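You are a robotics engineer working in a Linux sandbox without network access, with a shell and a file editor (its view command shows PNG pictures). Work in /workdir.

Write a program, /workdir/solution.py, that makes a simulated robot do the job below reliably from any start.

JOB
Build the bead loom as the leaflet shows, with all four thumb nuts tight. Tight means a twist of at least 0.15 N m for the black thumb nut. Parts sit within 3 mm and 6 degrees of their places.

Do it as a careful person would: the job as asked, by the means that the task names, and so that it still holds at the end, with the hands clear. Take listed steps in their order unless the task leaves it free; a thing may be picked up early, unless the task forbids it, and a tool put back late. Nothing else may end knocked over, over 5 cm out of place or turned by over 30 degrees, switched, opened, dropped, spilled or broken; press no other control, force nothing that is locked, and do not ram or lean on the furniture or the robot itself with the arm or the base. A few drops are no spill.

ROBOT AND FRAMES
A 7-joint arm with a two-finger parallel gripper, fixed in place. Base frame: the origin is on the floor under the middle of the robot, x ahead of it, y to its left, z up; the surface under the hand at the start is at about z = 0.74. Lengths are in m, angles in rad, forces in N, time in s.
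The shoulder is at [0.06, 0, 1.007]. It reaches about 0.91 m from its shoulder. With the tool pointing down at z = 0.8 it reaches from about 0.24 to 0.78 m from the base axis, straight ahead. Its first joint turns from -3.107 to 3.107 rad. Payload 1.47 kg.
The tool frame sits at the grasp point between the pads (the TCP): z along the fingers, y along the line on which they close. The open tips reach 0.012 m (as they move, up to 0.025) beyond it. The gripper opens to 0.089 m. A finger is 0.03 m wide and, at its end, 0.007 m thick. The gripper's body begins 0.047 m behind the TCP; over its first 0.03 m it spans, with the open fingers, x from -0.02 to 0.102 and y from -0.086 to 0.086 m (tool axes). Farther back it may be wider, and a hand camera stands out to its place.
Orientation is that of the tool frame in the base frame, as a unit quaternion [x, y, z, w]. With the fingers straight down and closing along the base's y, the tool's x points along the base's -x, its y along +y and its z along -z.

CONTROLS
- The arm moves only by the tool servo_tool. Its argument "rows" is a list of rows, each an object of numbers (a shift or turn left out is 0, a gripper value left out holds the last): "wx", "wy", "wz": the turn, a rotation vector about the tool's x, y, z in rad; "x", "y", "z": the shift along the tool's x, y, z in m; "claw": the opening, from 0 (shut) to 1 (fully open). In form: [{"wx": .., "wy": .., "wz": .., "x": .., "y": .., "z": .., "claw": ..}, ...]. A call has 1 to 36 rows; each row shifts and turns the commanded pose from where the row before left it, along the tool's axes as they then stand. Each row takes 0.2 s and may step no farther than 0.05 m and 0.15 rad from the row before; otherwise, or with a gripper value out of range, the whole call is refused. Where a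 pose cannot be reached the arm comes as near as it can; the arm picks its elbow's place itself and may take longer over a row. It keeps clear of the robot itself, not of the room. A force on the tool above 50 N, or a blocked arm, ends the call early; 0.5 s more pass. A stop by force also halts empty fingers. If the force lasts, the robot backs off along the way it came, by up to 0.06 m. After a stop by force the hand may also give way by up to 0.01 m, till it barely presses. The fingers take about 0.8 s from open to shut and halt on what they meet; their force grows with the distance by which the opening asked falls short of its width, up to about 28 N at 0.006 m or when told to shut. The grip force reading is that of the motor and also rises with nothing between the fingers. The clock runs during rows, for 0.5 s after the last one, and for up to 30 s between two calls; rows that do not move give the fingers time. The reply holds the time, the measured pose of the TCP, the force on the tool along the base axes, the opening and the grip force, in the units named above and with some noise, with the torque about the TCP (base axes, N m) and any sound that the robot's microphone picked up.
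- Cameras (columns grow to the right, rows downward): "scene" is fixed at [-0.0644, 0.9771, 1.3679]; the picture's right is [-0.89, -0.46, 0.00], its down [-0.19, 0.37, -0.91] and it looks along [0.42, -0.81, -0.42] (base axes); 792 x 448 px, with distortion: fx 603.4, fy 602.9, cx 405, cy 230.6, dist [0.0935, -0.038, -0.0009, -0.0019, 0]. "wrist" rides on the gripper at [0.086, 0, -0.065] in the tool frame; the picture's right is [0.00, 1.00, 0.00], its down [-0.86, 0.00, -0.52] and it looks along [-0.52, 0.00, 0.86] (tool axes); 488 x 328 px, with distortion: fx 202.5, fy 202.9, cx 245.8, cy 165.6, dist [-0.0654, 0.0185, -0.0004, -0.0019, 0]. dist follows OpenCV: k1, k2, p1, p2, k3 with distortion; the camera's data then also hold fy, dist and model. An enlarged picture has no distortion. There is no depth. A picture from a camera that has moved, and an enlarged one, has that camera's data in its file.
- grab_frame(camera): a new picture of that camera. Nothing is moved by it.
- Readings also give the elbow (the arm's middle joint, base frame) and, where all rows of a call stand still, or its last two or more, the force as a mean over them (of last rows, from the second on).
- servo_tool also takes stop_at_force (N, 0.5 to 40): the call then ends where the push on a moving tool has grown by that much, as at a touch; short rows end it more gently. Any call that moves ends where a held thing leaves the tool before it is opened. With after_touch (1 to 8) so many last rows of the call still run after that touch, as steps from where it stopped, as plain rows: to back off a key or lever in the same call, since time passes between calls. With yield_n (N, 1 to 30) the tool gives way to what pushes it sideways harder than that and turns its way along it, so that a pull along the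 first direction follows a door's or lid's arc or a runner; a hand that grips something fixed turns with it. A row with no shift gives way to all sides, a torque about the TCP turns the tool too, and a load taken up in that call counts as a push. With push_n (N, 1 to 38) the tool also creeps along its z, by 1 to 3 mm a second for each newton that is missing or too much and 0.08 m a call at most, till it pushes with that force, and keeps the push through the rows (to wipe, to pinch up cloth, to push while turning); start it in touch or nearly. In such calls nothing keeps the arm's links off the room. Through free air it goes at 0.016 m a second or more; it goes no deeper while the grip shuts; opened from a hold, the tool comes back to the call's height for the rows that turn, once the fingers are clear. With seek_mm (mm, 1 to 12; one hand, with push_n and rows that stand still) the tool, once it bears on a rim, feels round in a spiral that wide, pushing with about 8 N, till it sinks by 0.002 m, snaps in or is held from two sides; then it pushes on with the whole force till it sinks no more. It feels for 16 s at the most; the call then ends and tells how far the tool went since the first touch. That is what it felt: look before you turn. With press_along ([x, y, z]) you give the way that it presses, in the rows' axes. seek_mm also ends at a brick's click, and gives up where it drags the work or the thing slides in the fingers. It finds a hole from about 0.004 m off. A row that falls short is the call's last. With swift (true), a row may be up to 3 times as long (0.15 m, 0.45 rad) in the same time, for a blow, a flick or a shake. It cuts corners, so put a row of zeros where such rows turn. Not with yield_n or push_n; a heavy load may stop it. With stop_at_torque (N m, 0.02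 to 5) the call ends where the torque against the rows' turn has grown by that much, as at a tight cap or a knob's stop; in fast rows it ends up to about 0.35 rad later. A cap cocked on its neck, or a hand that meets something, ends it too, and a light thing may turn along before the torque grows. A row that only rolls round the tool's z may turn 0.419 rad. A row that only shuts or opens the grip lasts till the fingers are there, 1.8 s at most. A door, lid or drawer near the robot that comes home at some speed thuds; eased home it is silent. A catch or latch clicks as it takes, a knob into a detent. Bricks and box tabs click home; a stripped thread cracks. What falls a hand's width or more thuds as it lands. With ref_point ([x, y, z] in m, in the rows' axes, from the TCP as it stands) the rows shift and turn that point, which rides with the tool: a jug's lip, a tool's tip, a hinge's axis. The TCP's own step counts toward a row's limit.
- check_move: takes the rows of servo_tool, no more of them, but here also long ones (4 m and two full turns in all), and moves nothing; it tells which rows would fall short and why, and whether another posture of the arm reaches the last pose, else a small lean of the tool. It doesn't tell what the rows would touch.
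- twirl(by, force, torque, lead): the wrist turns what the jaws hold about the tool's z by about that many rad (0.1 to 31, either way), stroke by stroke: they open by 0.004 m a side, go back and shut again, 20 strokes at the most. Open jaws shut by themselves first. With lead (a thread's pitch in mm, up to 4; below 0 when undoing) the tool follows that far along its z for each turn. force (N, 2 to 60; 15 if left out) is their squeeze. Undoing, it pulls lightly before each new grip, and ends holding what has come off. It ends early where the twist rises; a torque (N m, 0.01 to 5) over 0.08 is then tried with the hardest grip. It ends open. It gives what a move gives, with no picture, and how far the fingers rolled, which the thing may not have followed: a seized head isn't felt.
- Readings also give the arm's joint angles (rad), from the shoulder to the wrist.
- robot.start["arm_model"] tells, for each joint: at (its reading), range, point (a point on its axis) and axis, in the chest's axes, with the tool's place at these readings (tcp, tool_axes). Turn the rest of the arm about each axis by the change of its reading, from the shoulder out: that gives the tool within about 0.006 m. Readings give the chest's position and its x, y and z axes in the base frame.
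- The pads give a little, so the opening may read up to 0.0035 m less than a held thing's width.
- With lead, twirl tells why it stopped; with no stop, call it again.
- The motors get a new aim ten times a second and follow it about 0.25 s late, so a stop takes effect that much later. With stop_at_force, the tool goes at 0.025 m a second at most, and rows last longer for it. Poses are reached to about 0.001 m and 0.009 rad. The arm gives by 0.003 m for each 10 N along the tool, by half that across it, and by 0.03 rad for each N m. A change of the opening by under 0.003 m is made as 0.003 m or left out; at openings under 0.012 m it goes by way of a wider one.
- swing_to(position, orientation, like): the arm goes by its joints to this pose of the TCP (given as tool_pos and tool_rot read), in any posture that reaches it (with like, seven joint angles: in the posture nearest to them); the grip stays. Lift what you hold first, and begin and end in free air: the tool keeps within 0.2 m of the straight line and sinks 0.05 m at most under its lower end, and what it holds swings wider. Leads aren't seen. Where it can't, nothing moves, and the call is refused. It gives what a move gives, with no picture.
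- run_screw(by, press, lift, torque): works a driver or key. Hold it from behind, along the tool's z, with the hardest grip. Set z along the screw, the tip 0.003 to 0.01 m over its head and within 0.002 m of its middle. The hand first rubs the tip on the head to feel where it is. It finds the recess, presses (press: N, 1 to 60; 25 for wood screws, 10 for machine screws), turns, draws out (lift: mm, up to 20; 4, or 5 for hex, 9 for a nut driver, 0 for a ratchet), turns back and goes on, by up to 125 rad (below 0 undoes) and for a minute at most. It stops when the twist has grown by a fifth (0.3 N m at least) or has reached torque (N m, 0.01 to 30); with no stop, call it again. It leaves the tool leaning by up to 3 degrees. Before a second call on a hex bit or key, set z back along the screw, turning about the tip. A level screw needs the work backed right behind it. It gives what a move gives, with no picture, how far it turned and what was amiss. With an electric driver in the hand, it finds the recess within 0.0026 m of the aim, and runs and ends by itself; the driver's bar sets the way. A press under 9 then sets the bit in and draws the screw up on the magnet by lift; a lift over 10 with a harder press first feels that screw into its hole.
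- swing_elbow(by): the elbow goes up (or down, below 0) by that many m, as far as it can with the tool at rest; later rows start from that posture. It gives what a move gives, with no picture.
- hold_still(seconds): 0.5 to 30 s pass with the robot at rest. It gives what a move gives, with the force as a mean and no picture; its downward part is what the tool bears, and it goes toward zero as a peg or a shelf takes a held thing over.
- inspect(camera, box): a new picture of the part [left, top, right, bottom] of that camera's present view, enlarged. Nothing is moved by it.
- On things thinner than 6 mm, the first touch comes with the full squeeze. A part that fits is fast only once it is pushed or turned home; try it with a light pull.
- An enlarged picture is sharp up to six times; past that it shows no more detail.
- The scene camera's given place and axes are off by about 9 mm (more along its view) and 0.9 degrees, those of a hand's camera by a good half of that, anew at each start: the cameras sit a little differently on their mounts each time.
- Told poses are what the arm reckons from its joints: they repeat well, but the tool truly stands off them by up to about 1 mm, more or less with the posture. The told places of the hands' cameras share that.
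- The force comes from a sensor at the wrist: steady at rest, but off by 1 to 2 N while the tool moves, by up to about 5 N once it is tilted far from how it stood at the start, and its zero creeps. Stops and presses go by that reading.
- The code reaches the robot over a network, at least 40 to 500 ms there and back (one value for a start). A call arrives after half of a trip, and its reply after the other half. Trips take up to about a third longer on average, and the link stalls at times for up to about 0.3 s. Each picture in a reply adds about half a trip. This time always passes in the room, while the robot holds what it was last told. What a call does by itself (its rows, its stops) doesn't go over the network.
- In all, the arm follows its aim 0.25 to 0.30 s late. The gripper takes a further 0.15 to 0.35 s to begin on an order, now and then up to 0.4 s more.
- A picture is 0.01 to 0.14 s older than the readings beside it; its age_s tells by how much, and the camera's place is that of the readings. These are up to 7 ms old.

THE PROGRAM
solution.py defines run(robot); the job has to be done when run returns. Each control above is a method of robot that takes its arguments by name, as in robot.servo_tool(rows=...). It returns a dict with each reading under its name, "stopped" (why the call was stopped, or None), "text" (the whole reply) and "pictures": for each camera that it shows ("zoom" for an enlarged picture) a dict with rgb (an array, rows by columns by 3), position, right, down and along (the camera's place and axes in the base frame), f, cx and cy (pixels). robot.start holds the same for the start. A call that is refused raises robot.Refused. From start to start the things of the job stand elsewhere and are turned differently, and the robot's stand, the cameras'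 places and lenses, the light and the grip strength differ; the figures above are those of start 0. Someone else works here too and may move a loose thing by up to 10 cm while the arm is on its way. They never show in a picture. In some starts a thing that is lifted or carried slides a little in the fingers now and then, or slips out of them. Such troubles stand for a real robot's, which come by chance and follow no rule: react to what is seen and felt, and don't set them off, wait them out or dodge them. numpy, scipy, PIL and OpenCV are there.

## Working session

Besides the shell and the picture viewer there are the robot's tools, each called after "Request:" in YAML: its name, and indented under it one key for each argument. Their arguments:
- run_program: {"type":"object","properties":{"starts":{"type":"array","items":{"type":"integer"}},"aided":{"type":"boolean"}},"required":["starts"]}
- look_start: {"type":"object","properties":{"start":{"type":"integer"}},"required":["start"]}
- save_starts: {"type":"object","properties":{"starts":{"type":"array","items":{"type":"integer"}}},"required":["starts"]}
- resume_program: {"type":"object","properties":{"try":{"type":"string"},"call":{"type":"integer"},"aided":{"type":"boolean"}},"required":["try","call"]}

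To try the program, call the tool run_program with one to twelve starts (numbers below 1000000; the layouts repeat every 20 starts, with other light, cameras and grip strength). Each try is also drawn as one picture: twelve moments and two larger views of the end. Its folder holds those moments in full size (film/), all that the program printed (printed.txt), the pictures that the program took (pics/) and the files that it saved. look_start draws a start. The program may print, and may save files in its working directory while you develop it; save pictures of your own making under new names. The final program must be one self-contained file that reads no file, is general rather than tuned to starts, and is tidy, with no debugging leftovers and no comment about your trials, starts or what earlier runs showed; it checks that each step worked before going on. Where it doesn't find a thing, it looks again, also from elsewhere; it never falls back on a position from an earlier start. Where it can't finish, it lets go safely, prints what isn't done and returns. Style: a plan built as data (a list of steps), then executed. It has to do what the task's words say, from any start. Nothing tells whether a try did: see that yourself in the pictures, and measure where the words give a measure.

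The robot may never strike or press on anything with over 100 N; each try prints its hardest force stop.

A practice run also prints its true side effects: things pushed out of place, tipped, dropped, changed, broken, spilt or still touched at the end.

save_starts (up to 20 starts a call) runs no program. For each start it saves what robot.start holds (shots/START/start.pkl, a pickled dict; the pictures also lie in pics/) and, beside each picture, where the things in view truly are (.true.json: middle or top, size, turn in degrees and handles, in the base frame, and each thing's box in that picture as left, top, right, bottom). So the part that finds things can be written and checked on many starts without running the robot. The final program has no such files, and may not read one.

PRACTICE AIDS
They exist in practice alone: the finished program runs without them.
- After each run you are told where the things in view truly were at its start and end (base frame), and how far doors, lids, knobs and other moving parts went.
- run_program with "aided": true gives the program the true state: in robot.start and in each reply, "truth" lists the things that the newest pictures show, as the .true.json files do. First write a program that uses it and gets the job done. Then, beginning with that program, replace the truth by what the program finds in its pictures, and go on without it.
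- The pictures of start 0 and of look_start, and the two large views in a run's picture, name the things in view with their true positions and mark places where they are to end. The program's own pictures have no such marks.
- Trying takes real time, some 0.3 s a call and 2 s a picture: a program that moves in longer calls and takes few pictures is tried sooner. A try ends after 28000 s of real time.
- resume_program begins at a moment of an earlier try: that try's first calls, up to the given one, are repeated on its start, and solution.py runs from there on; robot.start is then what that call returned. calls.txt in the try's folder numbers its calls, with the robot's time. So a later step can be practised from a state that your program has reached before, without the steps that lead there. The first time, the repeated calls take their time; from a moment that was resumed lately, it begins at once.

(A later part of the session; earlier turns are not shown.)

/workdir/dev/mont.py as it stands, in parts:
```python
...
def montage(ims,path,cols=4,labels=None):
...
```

View /workdir/pics/m1.png

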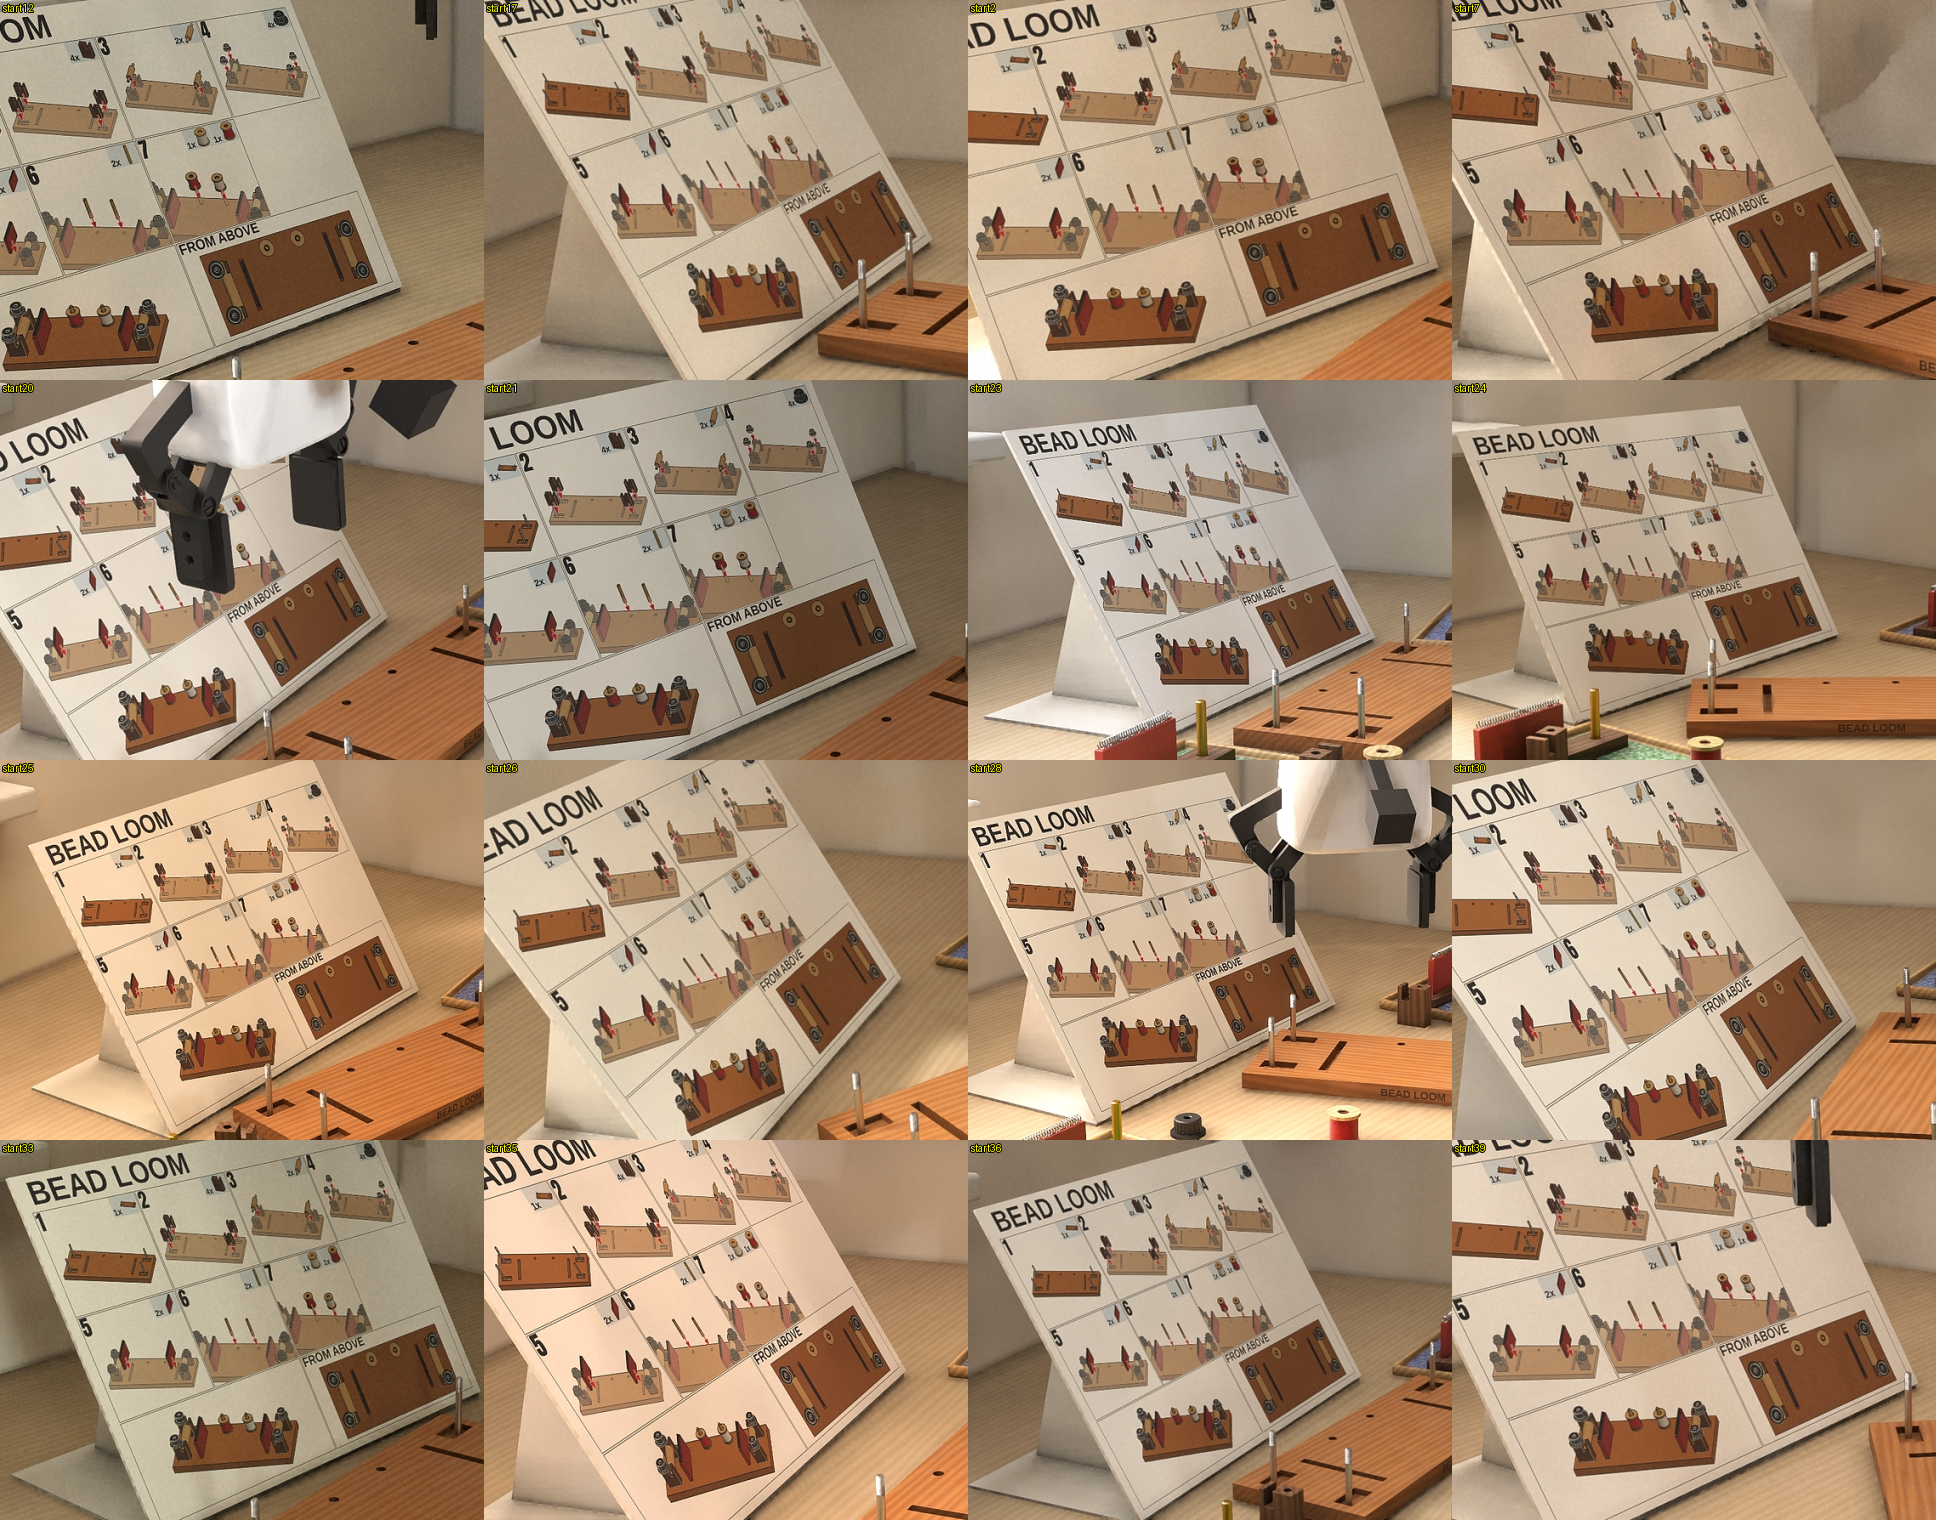

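```bash
cd /workdir; ls; ls src dev runs; cat src/a_geometry.py; cat src/c_arm.py
```

```text
dev
pics
runs
shots
solution.py
src
start0
dev:
base.py
coarse.py
e1.py
e2.py
e3.py
he6.pkl
he6b.pkl
m1.py
m2.py
mont.py
t1.py
vis0.py

runs:
002_start2
003_start2
004_start2
005_start0
006_start0
007_start0
008_start12
008_start17
008_start2
008_start7
009_start20
009_start21
009_start23
009_start24
009_start25
009_start26
009_start28
009_start30
009_start33
009_start35
009_start36
009_start39

src:
a_geometry.py
c_arm.py
"""Builds the bead loom: posts, rollers, thumb nuts, combs, pins and reels, as the leaflet orders them."""
import itertools
from dataclasses import dataclass, field

import cv2
import numpy as np
from scipy.spatial.transform import Rotation

MM = 1e-3
X, Y, Z = np.eye(3)


# ---------------------------------------------------------------- poses (4 x 4 matrices)

def pose(at=(0, 0, 0), turn=(0, 0, 0)):
    """A pose from a position and a rotation vector or matrix."""
    T = np.eye(4)
    T[:3, :3] = turn if np.ndim(turn) == 2 else cv2.Rodrigues(np.asarray(turn, float))[0]
    T[:3, 3] = at
    return T


def flat(x, y, z, yaw=0.0):
    return pose((x, y, z), (0, 0, yaw))


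def inv(T):
    return pose(-T[:3, :3].T @ T[:3, 3], T[:3, :3].T)


def apply(T, points):
    return np.asarray(points) @ T[:3, :3].T + T[:3, 3]


def shifted(T, by):
    return pose(T[:3, 3] + by, T[:3, :3])


def rotvec(T):
    return Rotation.from_matrix(T[:3, :3]).as_rotvec()


def yaw_of(T):
    return np.arctan2(T[1, 0], T[0, 0])


def wrap(angle):
    return (angle + np.pi) % (2 * np.pi) - np.pi


def unit(v):
    return v / (np.linalg.norm(v, axis=-1, keepdims=True) + 1e-12)


def norm(v):
    return float(np.linalg.norm(v))


def turn_between(a, b):
    """The shortest rotation vector that takes direction a to direction b."""
    axis = np.cross(a, b)
    return unit(axis) * np.arctan2(norm(axis), np.dot(a, b))


# ---------------------------------------------------------------- the arm

FULL_OPENING = 0.089
CAMERA_OUTWARD = np.diag([1.0, -1.0, -1.0])


class Arm:
    """Moves the tool to poses in the base frame and keeps the latest readings."""

    def __init__(self, robot):
        self.robot = robot
        self.model = {key: np.array(value) for key, value in robot.start["arm_model"].items()}
        self.chest = pose(robot.start["chest position"], np.array(robot.start["chest axes"]).T)
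        self.shoulder = apply(self.chest, self.model["point"][0])
        self.read(robot.start)
        self.aim = self.pose

    def read(self, reply):
        self.reply = reply
        self.pose = pose(reply["tool_pos"], Rotation.from_quat(reply["tool_rot"]).as_matrix())
        self.opening = reply["opening"]
        self.joints = np.array(reply["joint angles"])
        self.force = np.array(reply.get("mean force", reply["contact_force"]))
        return reply["stopped"]

    def forward(self, joints):
        """The tool's pose at these joint angles, and its Jacobian."""
        T, points, axes = self.chest, [], []
        for point, axis, angle in zip(self.model["point"], self.model["axis"], joints - self.model["at"]):
            points.append(apply(T, point))
            axes.append(T[:3, :3] @ axis)
            step = pose(turn=axis * angle)
            T = T @ shifted(step, point - step[:3, :3] @ point)
        T = T @ pose(self.model["tcp"], self.model["tool_axes"].T)
        return T, np.hstack([np.cross(axes, T[:3, 3] - points), axes]).T

    def posture(self, T):
        """Joint angles that reach T with the elbow up, or None."""
        bearing, _, _, _, _, roll = self.polar(T)
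        joints = np.array([bearing, 0.3, 0.0, 1.7, 0.0, 1.1, roll])
        free = [0, 1, 3, 4, 5, 6]
        for _ in range(14):
            now, jacobian = self.forward(joints)
            error = np.r_[T[:3, 3] - now[:3, 3], rotvec(T @ inv(now))]
            if norm(error) < 1e-3:
                low, high = self.model["range"].T
                return joints if np.all((joints > low + 0.05) & (joints < high - 0.05)) else None
            J = jacobian[:, free]
            step = np.linalg.solve(J.T @ J + 1e-5 * np.eye(6), J.T @ error)
            joints[free] += step * min(1, 0.6 / norm(step))
        return None

    def polar(self, T):
        """T as bearing, reach and height about the shoulder, lean of the tool (two numbers) and roll."""
        dx, dy = T[:2, 3] - self.shoulder[:2]
        bearing = np.arctan2(dy, dx)
        local = flat(0, 0, 0, -bearing) @ T
        lean = turn_between(-Z, local[:3, 2])
        roll = -yaw_of(pose(turn=-lean) @ local)
        return np.array([bearing, np.hypot(dx, dy), T[2, 3], lean[0], lean[1], roll])

    def from_polar(self, values):
        bearing, reach, height, lean_x, lean_y, roll = values
        return (flat(*self.shoulder[:2], 0, bearing) @ pose((reach, 0, height), (lean_x, lean_y, 0))
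                @ flat(0, 0, 0, -roll) @ pose(turn=CAMERA_OUTWARD))

    def arc(self, start, end):
        """Poses from start to end round the shoulder, which never wind up the wrist."""
        a, b = self.polar(start), self.polar(end)
        length = np.hypot(norm((b - a)[1:3]), abs(b[0] - a[0]) * max(a[1], b[1]))
        count = int(max(length / 0.045, norm(b[3:5] - a[3:5]) / 0.13, abs(b[5] - a[5]) / 0.13)) + 1
        return [self.from_polar(a + (b - a) * (i + 1) / count) for i in range(count)]

    def follow(self, path, step=0.048, opening=None, **options):
        """Goes through the poses of path in straight rows; returns why it stopped early, or None."""
        poses = [self.aim]
        for T in path:
            start = poses[-1]
            shift, turn = T[:3, 3] - start[:3, 3], rotvec(inv(start) @ T)
            count = int(max(norm(shift) / step, norm(turn) / 0.148)) + 1
            poses += [shifted(start @ pose(turn=turn * i / count), shift * i / count) for i in range(1, count + 1)]
        for first in range(0, len(poses) - 1, 36):
            part = poses[first:first + 37]
            rows = [self.row(inv(a) @ b, opening) for a, b in zip(part, part[1:])]
            stopped = self.read(self.robot.servo_tool(rows=rows, **options))
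            if stopped or norm(self.pose[:3, 3] - part[-1][:3, 3]) > 4 * MM or "push_n" in options:
                self.aim = self.pose
                if stopped:
                    return stopped
            else:
                drift = inv(part[-1]) @ self.pose
                self.aim = part[-1] @ pose(drift[:3, 3] / 4, rotvec(drift) / 4)
        return None

    @staticmethod
    def row(step, opening):
        row = dict(zip(("x", "y", "z", "wx", "wy", "wz"), map(float, (*step[:3, 3], *rotvec(step)))))
        if opening is not None:
            row["claw"] = float(np.clip(opening / FULL_OPENING, 0, 1))
        return row

    def grip(self, opening):
        self.read(self.robot.servo_tool(rows=[{"claw": float(np.clip(opening / FULL_OPENING, 0, 1))}]))

    def swing(self, T):
        """Goes to T by the joints and ends with the elbow up."""
        self.read(self.robot.swing_to(position=T[:3, 3].tolist(), like=self.posture(T).tolist(),
                                      orientation=Rotation.from_matrix(T[:3, :3]).as_quat().tolist()))
        self.aim = T if norm(self.pose[:3, 3] - T[:3, 3]) < 2 * MM else self.pose
```

```bash
cd /workdir; cat dev/vis0.py; cat dev/m2.py; cat dev/coarse.py; cat dev/e3.py
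```

```text
import numpy as np, cv2
from scipy.spatial.transform import Rotation as Rot
MM=1e-3
def rv(v): return Rot.from_rotvec(v).as_matrix()
def rz(a): return rv([0,0,a])
class View:
    def __init__(s,pic):
        s.rgb=pic['rgb']; s.f=pic['f']; s.c=np.array([pic['cx'],pic['cy']])
        if 'dist' in pic:
            K=np.array([[pic['f'],0,pic['cx']],[0,pic['fy'],pic['cy']],[0,0,1]]); K2=K.copy(); K2[1,1]=pic['f']
            s.rgb=cv2.undistort(s.rgb,K,np.array(pic['dist']),None,K2)
        s.p0=np.array(pic['position']); s.R0=Rot.from_matrix(np.array([pic['right'],pic['down'],pic['along']]).T).as_matrix()
        s.img=cv2.GaussianBlur(np.log(s.rgb.astype(np.float32)+20),(0,0),0.8)
        s.set(np.zeros(6))
    def set(s,he):
        s.p=s.p0+s.R0@he[:3]; s.R=s.R0@rv(he[3:])
    def proj(s,X):
        Y=(X-s.p)@s.R
        return Y[...,:2]/Y[...,2:]*s.f+s.c
    def ray(s,u):
        return s.R@np.append((np.array(u)-s.c)/s.f,1)
    def plane(s,u,z):
        d=s.ray(u); return s.p+d*(z-s.p[2])/d[2]
class Shape:
    def __init__(s): s.P=[];s.T=[];s.tubes=[];s.boxes=[];s.cyls=[]
    def line(s,a,b,n=10):
        a,b=np.array(a,float)*MM,np.array(b,float)*MM
        u=(np.arange(n)+1)[:,None]/(n+1)
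        s.P.append(a+u*(b-a)); s.T.append(np.tile((b-a)/np.linalg.norm(b-a),(n,1)))
    def rect(s,x0,x1,y0,y1,z,n=10,m=None):
        c=[(x0,y0,z),(x1,y0,z),(x1,y1,z),(x0,y1,z)]
        for i in range(4): s.line(c[i],c[(i+1)%4],n if i%2==0 else (m or n))
    def ring(s,x,y,z,r,n=24):
        a=np.arange(n)*2*np.pi/n
        s.P.append(np.c_[x+r*np.cos(a),y+r*np.sin(a),z+0*a]*MM); s.T.append(np.c_[-np.sin(a),np.cos(a),0*a])
    def tube(s,x,y,z0,z1,r,n=8): s.tubes.append((x,y,z0,z1,r,n))
    def box(s,x0,x1,y0,y1,z0,z1): s.boxes.append(np.array([[x0,y0,z0],[x1,y1,z1]])*MM)
    def cyl(s,x,y,z0,z1,r): s.cyls.append(np.array([x,y,z0,z1,r])*MM)
    def points(s,eye):
        P,T=list(s.P),list(s.T)
        for x,y,z0,z1,r,n in s.tubes:
            d=eye[:2]/MM-[x,y]; a=np.arctan2(d[1],d[0]); b=np.arccos(min(1,r/np.linalg.norm(d)))
            z=z0+(np.arange(n)+1)/(n+1)*(z1-z0)
            for q in(a-b,a+b):
                P.append(np.c_[x+r*np.cos(q)+0*z,y+r*np.sin(q)+0*z,z]*MM); T.append(np.tile([0,0,1.],(n,1)))
        return np.vstack(P),np.vstack(T)
    def hides(s,P,eye,e=0.15*MM):
        D=eye-P; D=np.where(abs(D)<1e-9,1e-9,D); h=np.zeros(len(P),bool)
        for lo,hi in s.boxes:
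            a=(lo+e-P)/D;b=(hi-e-P)/D
            t0=np.minimum(a,b).max(1);t1=np.maximum(a,b).min(1)
            h|=(t1>np.maximum(t0,0))
        for x,y,z0,z1,r in s.cyls:
            O=P[:,:2]-[x,y];A=(D[:,:2]**2).sum(1);B=(O*D[:,:2]).sum(1);C=(O*O).sum(1)-(r-e)**2
            q=B*B-A*C;w=np.sqrt(np.maximum(q,0))
            a=(z0+e-P[:,2])/D[:,2];b=(z1-e-P[:,2])/D[:,2]
            t0=np.maximum((-B-w)/A,np.minimum(a,b));t1=np.minimum((-B+w)/A,np.maximum(a,b))
            h|=(q>0)&(t1>np.maximum(t0,0))
        return h
def search(v,X,T,L):
    u=v.proj(X);t=v.proj(X+T*1e-4)-u;t/=np.linalg.norm(t,axis=1)[:,None]+1e-12;n=np.c_[-t[:,1],t[:,0]]
    k=np.arange(-L-2,L+3)
    prof=0
    for o in(-1.5,0,1.5):
        q=(u[:,None]+k[None,:,None]*n[:,None]+o*t[:,None]).astype(np.float32)
        prof=prof+cv2.remap(v.img,q[...,0],q[...,1],cv2.INTER_LINEAR,borderMode=cv2.BORDER_REPLICATE)/3
    prof=np.exp(prof/2)
    g=np.linalg.norm(prof[:,2:]-prof[:,:-2],axis=2)/np.linalg.norm(prof[:,1:-1],axis=2).mean(1)[:,None]
    m=g[:,1:-1];pk=(m>=g[:,:-2])&(m>g[:,2:])
    sc=pk*m*np.exp(-0.5*(k[2:-2]/(0.6*L))**2)
    j=sc.argmax(1);i=np.arange(len(j))
    a,b,c=g[i,j],g[i,j+1],g[i,j+2]
    d=k[2:-2][j]+0.5*(a-c)/np.minimum(a-2*b+c,-1e-9)
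    h,w=v.img.shape[:2]
    ok=(sc[i,j]>0)&(b>0.025)&(u[:,0]>3)&(u[:,0]<w-4)&(u[:,1]>3)&(u[:,1]<h-4)
    return u+d[:,None]*n,n,ok
def devfit(build,dims,free,views,he,fit_he=False,Ls=(12,8,5,3,3,2,2),verbose=True):
    """build(dims)->(shape,R,t)"""
    dims=dict(dims);he=he.copy()
    for L in Ls:
        sh,R,t=build(dims);obs=[]
        for v in views:
            v.set(he);eye=R.T@(v.p-t);P,T=sh.points(eye);q,n,ok=search(v,P@R.T+t,T@R.T,L)
            obs.append((q,n,ok&~sh.hides(P,eye)))
        def res(x):
            d=dict(dims);d.update(zip(free,x[:len(free)]));h=x[len(free):]*1e-3 if fit_he else he
            sh,R,t=build(d);out=[]
            for v,(q,n,ok) in zip(views,obs):
                v.set(h);P,T=sh.points(R.T@(v.p-t));out.append(((v.proj(P@R.T+t)-q)*n).sum(1)[ok])
            return np.concatenate(out)
        from scipy.optimize import least_squares
        x0=np.r_[[dims[k] for k in free],he*1e3 if fit_he else []]
        r=least_squares(res,x0,loss='cauchy',f_scale=max(0.7,L/4),diff_step=None,max_nfev=8)
        dims.update(zip(free,r.x[:len(free)]))
        if fit_he: he=r.x[len(free):]*1e-3
    if verbose: print('n',len(r.fun),'med',np.median(abs(r.fun)).round(2),{k:round(float(dims[k]),2) for k in free},np.round(he*1e3,2))
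    for v in views: v.set(he)
    return dims,he
def overlay(v,sh,R,t,sc=2):
    im=cv2.resize(v.rgb,None,fx=sc,fy=sc,interpolation=cv2.INTER_CUBIC)
    eye=R.T@(v.p-t);P,T=sh.points(eye);P=P[~sh.hides(P,eye)]
    for u in v.proj(P@R.T+t):
        if abs(u).max()<5000: cv2.circle(im,tuple(np.round((u+.5)*sc-.5).astype(int)),1,(0,255,255),-1)
    return im
import sys,pickle; sys.path.insert(0,'dev')
from vis0 import *; from mont import *
from scipy.optimize import least_squares
L=pickle.load(open('runs/006_start0/log.pkl','rb'))
V=[View(l['pic']) for l in L[:34]]
he=pickle.load(open('dev/he6.pkl','rb'))
def bed0(d):
    s=Shape(); h=d['h']; s.rect(-170,170,-70,70,h,40,16); s.box(-170,170,-70,70,0,h)
    for a in(-1,1):
        s.rect(a*d['sx']-d['sw'],a*d['sx']+d['sw'],-d['sl'],d['sl'],h,3,20)
        s.ring(a*35,50,h,d['hr'],12)
        for b in(-1,1):
            s.rect(a*123.5,a*158.5,b*40-9.5,b*40+9.5,h,8,5)
            s.cyl(a*d['ux'],b*d['uy'],h,67,3)
            s.tube(a*d['ux'],b*d['uy'],h+3,64,3,16)
    return s,rz(np.radians(d['yaw'])),np.array([d['x'],d['y'],740])*MM
def post(d):
    s=Shape();h=45;w=9;a,b,c,e=-17,d['b'],d['c'],17;n=d['n']
    s.rect(a,b,-w,w,h);s.rect(c,e,-w,w,h,3,10);s.rect(a,e,-w,w,0);s.rect(b,c,-w,w,n,5,10);s.ring(d['hx'],0,h,d['hr'])
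    for y in(-w,w):
        for x in(a,e): s.line((x,y,0),(x,y,h),16)
        for x in(b,c): s.line((x,y,n),(x,y,h),6)
    s.box(a,b,-w,w,0,h);s.box(c,e,-w,w,0,h);s.box(a,e,-w,w,0,n)
    return s,rz(np.radians(d['yaw'])),np.array([d['x'],d['y'],d['z']])*MM
def joint(items,he,Ls):
    for Lr in Ls:
        obs=[]
        for build,d,free,views in items:
            sh,R,t=build(d);o=[]
            for v in views:
                v.set(he);eye=R.T@(v.p-t);P,T=sh.points(eye);q,n,ok=search(v,P@R.T+t,T@R.T,Lr);o.append((q,n,ok&~sh.hides(P,eye)))
            obs.append(o)
        def res(x):
            h=x[:6]*1e-3;k=6;out=[]
            for (build,d,free,views),o in zip(items,obs):
                d.update(zip(free,x[k:k+len(free)]));k+=len(free);sh,R,t=build(d)
                for v,(q,n,ok) in zip(views,o):
                    v.set(h);P,T=sh.points(R.T@(v.p-t));out.append(((v.proj(P@R.T+t)-q)*n).sum(1)[ok])
            return np.concatenate(out)
        r=least_squares(res,np.r_[he*1e3,[d[k] for b,d,f,v in items for k in f]],loss='cauchy',f_scale=.7,max_nfev=8);res(r.x);he=r.x[:6]*1e-3
    print(np.round(he*1e3,2),np.median(abs(r.fun)))
    for b,d,f,v in items: print({k:round(float(d[k]),2) for k in f})
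    return he
d=dict(x=526,y=-124,yaw=-94,h=16,sx=110,sw=4.3,sl=45.3,hr=4.1,ux=148,uy=40)
p=dict(x=365.2,y=28.2,z=740,yaw=145,b=2.3,c=11.5,n=28.5,hx=-7.2,hr=3.75)
he=joint([(bed0,d,['x','y','yaw','h','sw','sl','hr','ux','uy'],[V[i] for i in range(16) if i%4]),(post,p,['x','y','yaw','b','c','n','hx','hr'],V[16:19])],he,(6,4,3,2,2))
pickle.dump(he,open('dev/he6b.pkl','wb'))
def roller(d):
    s=Shape()
    s.tube(0,0,-d['l'],d['l'],d['r'],20);s.cyl(0,0,-d['l'],d['l'],d['r']);s.cyl(0,0,-52,52,d['q'])
    for a in(-1,1):
        s.tube(0,0,a*d['l'],a*d['e'],d['q'],10);s.ring(0,0,a*d['l'],d['r']);s.ring(0,0,a*d['e'],d['q'],12)
    return s,rz(np.radians(d['yaw']))@rv([0,np.pi/2,0]),np.array([d['x'],d['y'],d['z']])*MM
def comb(d):
    s=Shape();w=d['w'];l=d['l'];h=d['h']
    s.rect(-w,w,-l,l,h,3,20);s.box(-w,w,-l,l,0,h)
    for x in(-w,w):
        for y in(-l,l): s.line((x,y,12),(x,y,h),16)
    return s,rz(np.radians(d['yaw'])),np.array([d['x'],d['y'],d['z']])*MM
def pin(d):
    s=Shape();s.tube(0,0,12,54,d['r'],20);s.cyl(0,0,0,d['h'],d['r']);s.ring(0,0,55,d['r2'])
    return s,np.eye(3),np.array([d['x'],d['y'],d['z']])*MM
def reel(d):
    s=Shape();r=d['r'];t=d['t'];h=d['h']
    for z in(0,t,h-t,h): s.ring(0,0,z,r,40)
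    s.ring(0,0,h,d['hr']);s.tube(0,0,t,h-t,d['b']);s.cyl(0,0,0,t,r);s.cyl(0,0,h-t,h,r);s.cyl(0,0,0,h,d['b'])
    return s,np.eye(3),np.array([d['x'],d['y'],d['z']])*MM
def nut(d):
    s=Shape();r=d['r'];t=d['t'];h=d['h']
    for z in(0,t): s.ring(0,0,z,r,40)
    s.ring(0,0,h,d['hr']);s.tube(0,0,t,h-1,d['b']);s.ring(0,0,h-1,d['b'],40);s.ring(0,0,h,d['b2'],40);s.cyl(0,0,0,t,r);s.cyl(0,0,0,h-1,d['b'])
    return s,np.eye(3),np.array([d['x'],d['y'],d['z']])*MM
def holder(d):
    s=Shape();w=d['w'];h=d['h']
    s.rect(-w,w,d['a'],d['b'],h,8,40);s.rect(-w,w,d['a'],d['b'],0,8,40);s.box(-w,w,d['a'],d['b'],0,h)
    return s,rz(np.radians(d['yaw'])),np.array([d['x'],d['y'],745])*MM
ims=[]
for b,p,f0,f1,I in [(roller,dict(x=484,y=240,z=755.5,yaw=90,l=30,r=10,q=4,e=52),['x','y','yaw'],['x','y','z','yaw','l','r','q','e'],(19,20,21,24)),
   (comb,dict(x=553,y=225,z=747,yaw=0,w=4,l=45,h=52),['x','y','yaw','h'],['x','y','yaw','h','w','l'],(22,23,24,20)),
   (pin,dict(x=553,y=140,z=747,r=4,r2=3,h=54),['x','y'],['x','y','z','r','r2'],(25,26,27,23)),
   (reel,dict(x=426,y=136,z=745,r=15,t=3,h=30,hr=5,b=12.5),['x','y'],['x','y','z','r','t','hr','b'],(28,29,30)),
   (nut,dict(x=357,y=-466,z=745,r=16,t=3,h=16,hr=3.5,b=12.5,b2=11.5),['x','y'],['x','y','z','r','t','hr','b','b2'],(31,32,33)),
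   (holder,dict(x=553,y=225,yaw=0,w=13,h=10,a=-105,b=55),['x','yaw','a','b','w'],['x','yaw','a','b','w','h'],(22,24,25,26))]:
    W=[V[i] for i in I]
    p,_=devfit(b,p,f0,W,he,Ls=(16,10,6),verbose=False);p,_=devfit(b,p,f1,W,he,Ls=(6,4,3,3))
    ims+=[overlay(v,*b(p),1) for v in W[:3]]
montage(ims,'pics/m2.png',3)
def ortho(view,x0,y0,n,m,cell,z):
    gx,gy=np.meshgrid(x0+cell*np.arange(n),y0+cell*np.arange(m))
    P=np.stack([gx,gy,0*gx+z],-1); u=view.proj(P).astype(np.float32); u[((P-view.p)@view.R)[...,2]<0.05]=-1
    im=cv2.remap(view.rgb,u[...,0],u[...,1],cv2.INTER_LINEAR)
    return np.log(im.astype(np.float32)+8),im.sum(2)>0
def find_rect(feat,ok,size,cell):
    best=(-1,)
    r=int(np.hypot(*size)/2/cell)+8; gx,gy=np.meshgrid(*[np.arange(-r,r+1)*cell]*2)
    for yaw in np.arange(0,np.pi,np.pi/36):
        a=gx*np.cos(yaw)+gy*np.sin(yaw);b=-gx*np.sin(yaw)+gy*np.cos(yaw)
        d=np.maximum(abs(a)-size[0]/2,abs(b)-size[1]/2)
        k=(d<0)/(d<0).sum()-((d>0)&(d<.025))/((d>0)&(d<.025)).sum()
        sc=cv2.filter2D(feat,-1,k.astype(np.float32),borderType=cv2.BORDER_CONSTANT)
        j,i=np.unravel_index(sc.argmax(),sc.shape)
        if sc[j,i]>best[0]: best=(sc[j,i],i,j,yaw)
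    return best
def coarse(view):
    cell=.005
    im,ok=ortho(view,-.2,-.8,240,340,cell,.755); R,G,B=np.moveaxis(im,2,0); out={}
    for name,f,size in(('bed',R-(G+B)/2,(.34,.14)),('green',G-R,(.266,.196)),('blue',B-R,(.266,.196))):
        f=np.where(ok,np.clip(f-np.median(f[ok]),0,.6),0).astype(np.float32)
        if name!='bed': f=f*(((G>B) if name=='green' else (B>G)))
        sc,i,j,yaw=find_rect(f,ok,size,cell); out[name]=(-.2+i*cell,-.8+j*cell,yaw,sc)
    return out
import pickle,time
class V0:
    def __init__(s,pic):
        s.rgb=pic['rgb']; s.f=pic['f']; s.c=np.array([pic['cx'],pic['cy']])
        K=np.array([[pic['f'],0,pic['cx']],[0,pic['fy'],pic['cy']],[0,0,1]]); K2=K.copy(); K2[1,1]=pic['f']
        s.rgb=cv2.undistort(s.rgb,K,np.array(pic['dist']),None,K2)
        s.p=np.array(pic['position']); s.R=np.array([pic['right'],pic['down'],pic['along']]).T
    def proj(s,P):
        Q=(P-s.p)@s.R
        return Q[...,:2]/Q[...,2:]*s.f+s.c
def look_pose(target,dist,side,slant):
    lean=np.radians(19)-slant
    R=(flat(0,0,0,side)@pose(turn=(0,-lean,0))@pose(turn=CAMERA_OUTWARD))[:3,:3]
    eye=target+dist*np.array([np.cos(side)*np.sin(slant),np.sin(side)*np.sin(slant),np.cos(slant)])
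    return pose(eye-R@[0.086,0,-0.065],R)
def run(robot):
    arm=Arm(robot); log=[]
    sv=V0(robot.start['pictures']['scene']); o=coarse(sv)
    g,b=[np.array([*o[k][:2],0.75]) for k in('green','blue')]
    u=unit(b-g); v=np.cross(Z,u); side=np.arctan2(v[1],v[0])
    def snap(tag,box,cam='wrist'):
        r=robot.inspect(camera=cam,box=[float(x) for x in box])
        log.append(dict(tag=tag,pic=r['pictures']['zoom'],T=arm.pose,opening=arm.opening,truth=r.get('truth'),q=arm.joints))
    c=sv.proj((g+b)/2+0.27*v+[0,0,0.1]); snap('leaf',[c[0]-150,max(0,c[1]-85),c[0]+150,c[1]+85],'scene')
    views=[(g-0.05*v,0,0),(g+0.05*v,0,0),(g+(b-g)*.33-0.06*v,0,0),(g+(b-g)*.4+0.04*v,1.5,0),(g+(b-g)*.5,1.9,0.6),(g+(b-g)*.5,-1.9,0.6),(g+(b-g)*.6+0.04*v,-1.5,0),(g+(b-g)*.67-0.06*v,0,0),(b+0.05*v,0,0),(b-0.05*v,0,0)]
    for i,(t,roll,slant) in enumerate(views):
        T=look_pose(t,0.29,side+roll,slant); q=arm.posture(T)
        if q is None: print('unreachable',i); continue
        if i==0: arm.swing(T)
        else: arm.follow(arm.arc(arm.aim,T))
        snap('s',[88,4,400,214])
        if i in(3,6): snap('w',[0,0,488,328])
    pickle.dump(dict(log=log,start=robot.start,coarse=o),open('log.pkl','wb'))
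```

View /workdir/start0/pics/000_scene.png

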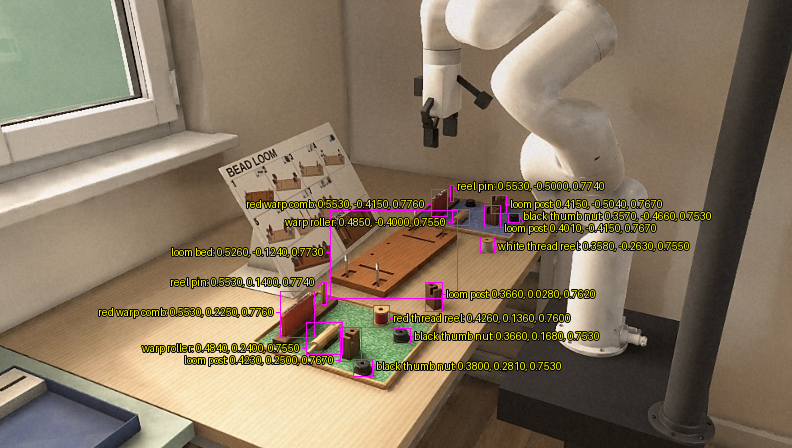

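```bash
cd /workdir; cat dev/mont.py; ls pics; python -c "
import pickle,sys
sys.path.insert(0,'dev')
from mont import *
d=pickle.load(open('runs/009_start23/log.pkl','rb'))
montage([l['pic']['rgb'] for l in d['log'] if l['tag']!='leaf'],'pics/s23.png',3)
import pprint
pprint.pprint(d['log'][1]['truth'])
print(d['start'].keys())
"
cat shots/0/pics/*scene*.true.json | head -100
```

```text
import sys,pickle,numpy as np
from PIL import Image, ImageDraw
def montage(ims,path,cols=4,labels=None):
    w=max(i.shape[1] for i in ims);h=max(i.shape[0] for i in ims)
    W=Image.new('RGB',(w*cols,h*((len(ims)+cols-1)//cols)))
    d=ImageDraw.Draw(W)
    for i,im in enumerate(ims):
        W.paste(Image.fromarray(im),((i%cols)*w,(i//cols)*h))
        if labels: d.text(((i%cols)*w+3,(i//cols)*h+2),str(labels[i]),fill=(255,255,0),stroke_width=1,stroke_fill=(0,0,0))
    W.save(path)
leaf.png
m1.png
m2.png
m3.png
m4.png
parts.png
sc0.png
wr0.png
wr1.png
[{'centre': [0.467, 0.462, 0.773],
  'foot_top_z': [0.74, 0.807],
  'name': 'loom bed',
  'size': [0.34, 0.14, 0.067],
  'tilt': 0,
  'yaw': -42.0},
 {'centre': [0.158, 0.653, 0.767],
  'foot_top_z': [0.745, 0.79],
  'name': 'loom post',
  'size': [0.034, 0.018, 0.045],
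  'tilt': 0,
  'yaw': -45.0},
 {'centre': [0.207, 0.603, 0.767],
  'foot_top_z': [0.745, 0.79],
  'name': 'loom post',
  'size': [0.034, 0.018, 0.045],
  'tilt': 0,
  'yaw': 135.0},
 {'centre': [0.208, 0.689, 0.755],
  'foot_top_z': [0.744, 0.767],
  'name': 'warp roller',
  'size': [0.021, 0.021, 0.104],
  'tilt': 90,
  'yaw': -135.0},
 {'centre': [0.267, 0.727, 0.776],
  'foot_top_z': [0.747, 0.805],
  'name': 'red warp comb',
  'size': [0.008, 0.09, 0.058],
  'tilt': 0,
  'yaw': 45.0},
 {'centre': [0.327, 0.667, 0.774],
  'foot_top_z': [0.747, 0.802],
  'name': 'reel pin',
  'size': [0.008, 0.008, 0.055],
  'tilt': 0,
  'yaw': -45.0},
 {'centre': [0.233, 0.547, 0.76],
  'foot_top_z': [0.745, 0.775],
  'name': 'red thread reel',
  'size': [0.031, 0.031, 0.03],
  'tilt': 0,
  'yaw': 11.0},
 {'centre': [0.6, 0.181, 0.767],
  'foot_top_z': [0.745, 0.79],
  'name': 'loom post',
  'size': [0.034, 0.018, 0.045],
  'tilt': 0,
  'yaw': 133.0},
 {'centre': [0.702, 0.128, 0.767],
  'foot_top_z': [0.745, 0.79],
  'name': 'loom post',
  'size': [0.034, 0.018, 0.045],
  'tilt': 0,
  'yaw': -150.0},
 {'centre': [0.654, 0.231, 0.755],
  'foot_top_z': [0.744, 0.767],
  'name': 'warp roller',
  'size': [0.021, 0.021, 0.104],
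  'tilt': 90,
  'yaw': -123.0},
 {'centre': [0.704, 0.28, 0.776],
  'foot_top_z': [0.747, 0.805],
  'name': 'red warp comb',
  'size': [0.008, 0.09, 0.058],
  'tilt': 0,
  'yaw': 57.0},
 {'centre': [0.775, 0.234, 0.774],
  'foot_top_z': [0.747, 0.802],
  'name': 'reel pin',
  'size': [0.008, 0.008, 0.055],
  'tilt': 0,
  'yaw': -33.0},
 {'centre': [0.737, 0.175, 0.76],
  'foot_top_z': [0.745, 0.775],
  'name': 'white thread reel',
  'size': [0.031, 0.031, 0.03],
  'tilt': 0,
  'yaw': -33.0},
 {'centre': [0.117, 0.612, 0.753],
  'foot_top_z': [0.745, 0.761],
  'name': 'black thumb nut',
  'size': [0.033, 0.033, 0.016],
  'tilt': 0,
  'yaw': -45.0},
 {'centre': [0.166, 0.562, 0.753],
  'foot_top_z': [0.745, 0.761],
  'name': 'black thumb nut',
  'size': [0.033, 0.033, 0.016],
  'tilt': 0,
  'yaw': -45.0},
 {'centre': [0.512, 0.204, 0.748],
  'foot_top_z': [0.74, 0.756],
  'name': 'black thumb nut',
  'size': [0.033, 0.033, 0.016],
  'tilt': 0,
  'yaw': -73.0}]
dict_keys(['stopped', 'text', 'time_s', 'tool_pos', 'tool_rot', 'contact_force', 'moment', 'opening', 'finger_force', 'joint angles', 'elbow', 'chest position', 'chest axes', 'truth', 'pictures', 'arm_model'])
{"time_s": 0.0, "things": [{"name": "loom bed", "centre": [0.526, -0.124, 0.773], "size": [0.34, 0.14, 0.067], "yaw": -94.0, "tilt": 0, "foot_top_z": [0.74, 0.807], "box": [330, 210, 457, 298]}, {"name": "loom post", "centre": [0.423, 0.25, 0.767], "size": [0.034, 0.018, 0.045], "yaw": -90.0, "tilt": 0, "foot_top_z": [0.745, 0.79], "box": [340, 327, 361, 361]}, {"name": "loom post", "centre": [0.366, 0.028, 0.762], "size": [0.034, 0.018, 0.045], "yaw": -35.0, "tilt": 0, "foot_top_z": [0.74, 0.785], "box": [425, 282, 442, 311]}, {"name": "warp roller", "centre": [0.484, 0.24, 0.755], "size": [0.021, 0.021, 0.104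], "yaw": -180.0, "tilt": 90, "foot_top_z": [0.744, 0.767], "box": [306, 322, 342, 354]}, {"name": "red warp comb", "centre": [0.553, 0.225, 0.776], "size": [0.008, 0.09, 0.058], "yaw": 0.0, "tilt": 0, "foot_top_z": [0.747, 0.805], "box": [280, 291, 314, 337]}, {"name": "reel pin", "centre": [0.553, 0.14, 0.774], "size": [0.008, 0.008, 0.055], "yaw": -90.0, "tilt": 0, "foot_top_z": [0.747, 0.802], "box": [321, 282, 326, 304]}, {"name": "red thread reel", "centre": [0.426, 0.136, 0.76], "size": [0.031, 0.031, 0.03], "yaw": -162.0, "tilt": 0, "foot_top_z": [0.745, 0.775], "box": [373, 305, 389, 327]}, {"name": "loom post", "centre": [0.401, -0.415, 0.767], "size": [0.034, 0.018, 0.045], "yaw": 170.0, "tilt": 0, "foot_top_z": [0.745, 0.79], "box": [484, 205, 500, 227]}, {"name": "loom post", "centre": [0.415, -0.504, 0.767], "size": [0.034, 0.018, 0.045], "yaw": -178.0, "tilt": 0, "foot_top_z": [0.745, 0.79], "box": [491, 195, 506, 213]}, {"name": "warp roller", "centre": [0.485, -0.4, 0.755], "size": [0.021, 0.021, 0.104], "yaw": -180.0, "tilt": 90, "foot_top_z": [0.744, 0.767], "box": [452, 209, 469, 225]}, {"name": "red warp comb", "centre": [0.553, -0.415, 0.776], "size": [0.008, 0.09, 0.058], "yaw": 0.0, "tilt": 0, "foot_top_z": [0.747, 0.805], "box": [431, 189, 447, 216]}, {"name": "reel pin", "centre": [0.553, -0.5, 0.774], "size": [0.008, 0.008, 0.055], "yaw": -90.0, "tilt": 0, "foot_top_z": [0.747, 0.802], "box": [450, 185, 453, 201]}, {"name": "white thread reel", "centre": [0.358, -0.263, 0.755], "size": [0.031, 0.031, 0.03], "yaw": -91.0, "tilt": 0, "foot_top_z": [0.74, 0.77], "box": [480, 237, 494, 253]}, {"name": "black thumb nut", "centre": [0.38, 0.281, 0.753], "size": [0.033, 0.033, 0.016], "yaw": -104.0, "tilt": 0, "foot_top_z": [0.745, 0.761], "box": [353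, 359, 372, 376]}, {"name": "black thumb nut", "centre": [0.366, 0.168, 0.753], "size": [0.033, 0.033, 0.016], "yaw": 136.0, "tilt": 0, "foot_top_z": [0.745, 0.761], "box": [393, 328, 410, 343]}, {"name": "black thumb nut", "centre": [0.357, -0.466, 0.753], "size": [0.033, 0.033, 0.016], "yaw": -163.0, "tilt": 0, "foot_top_z": [0.745, 0.761], "box": [508, 213, 519, 222]}]}
```

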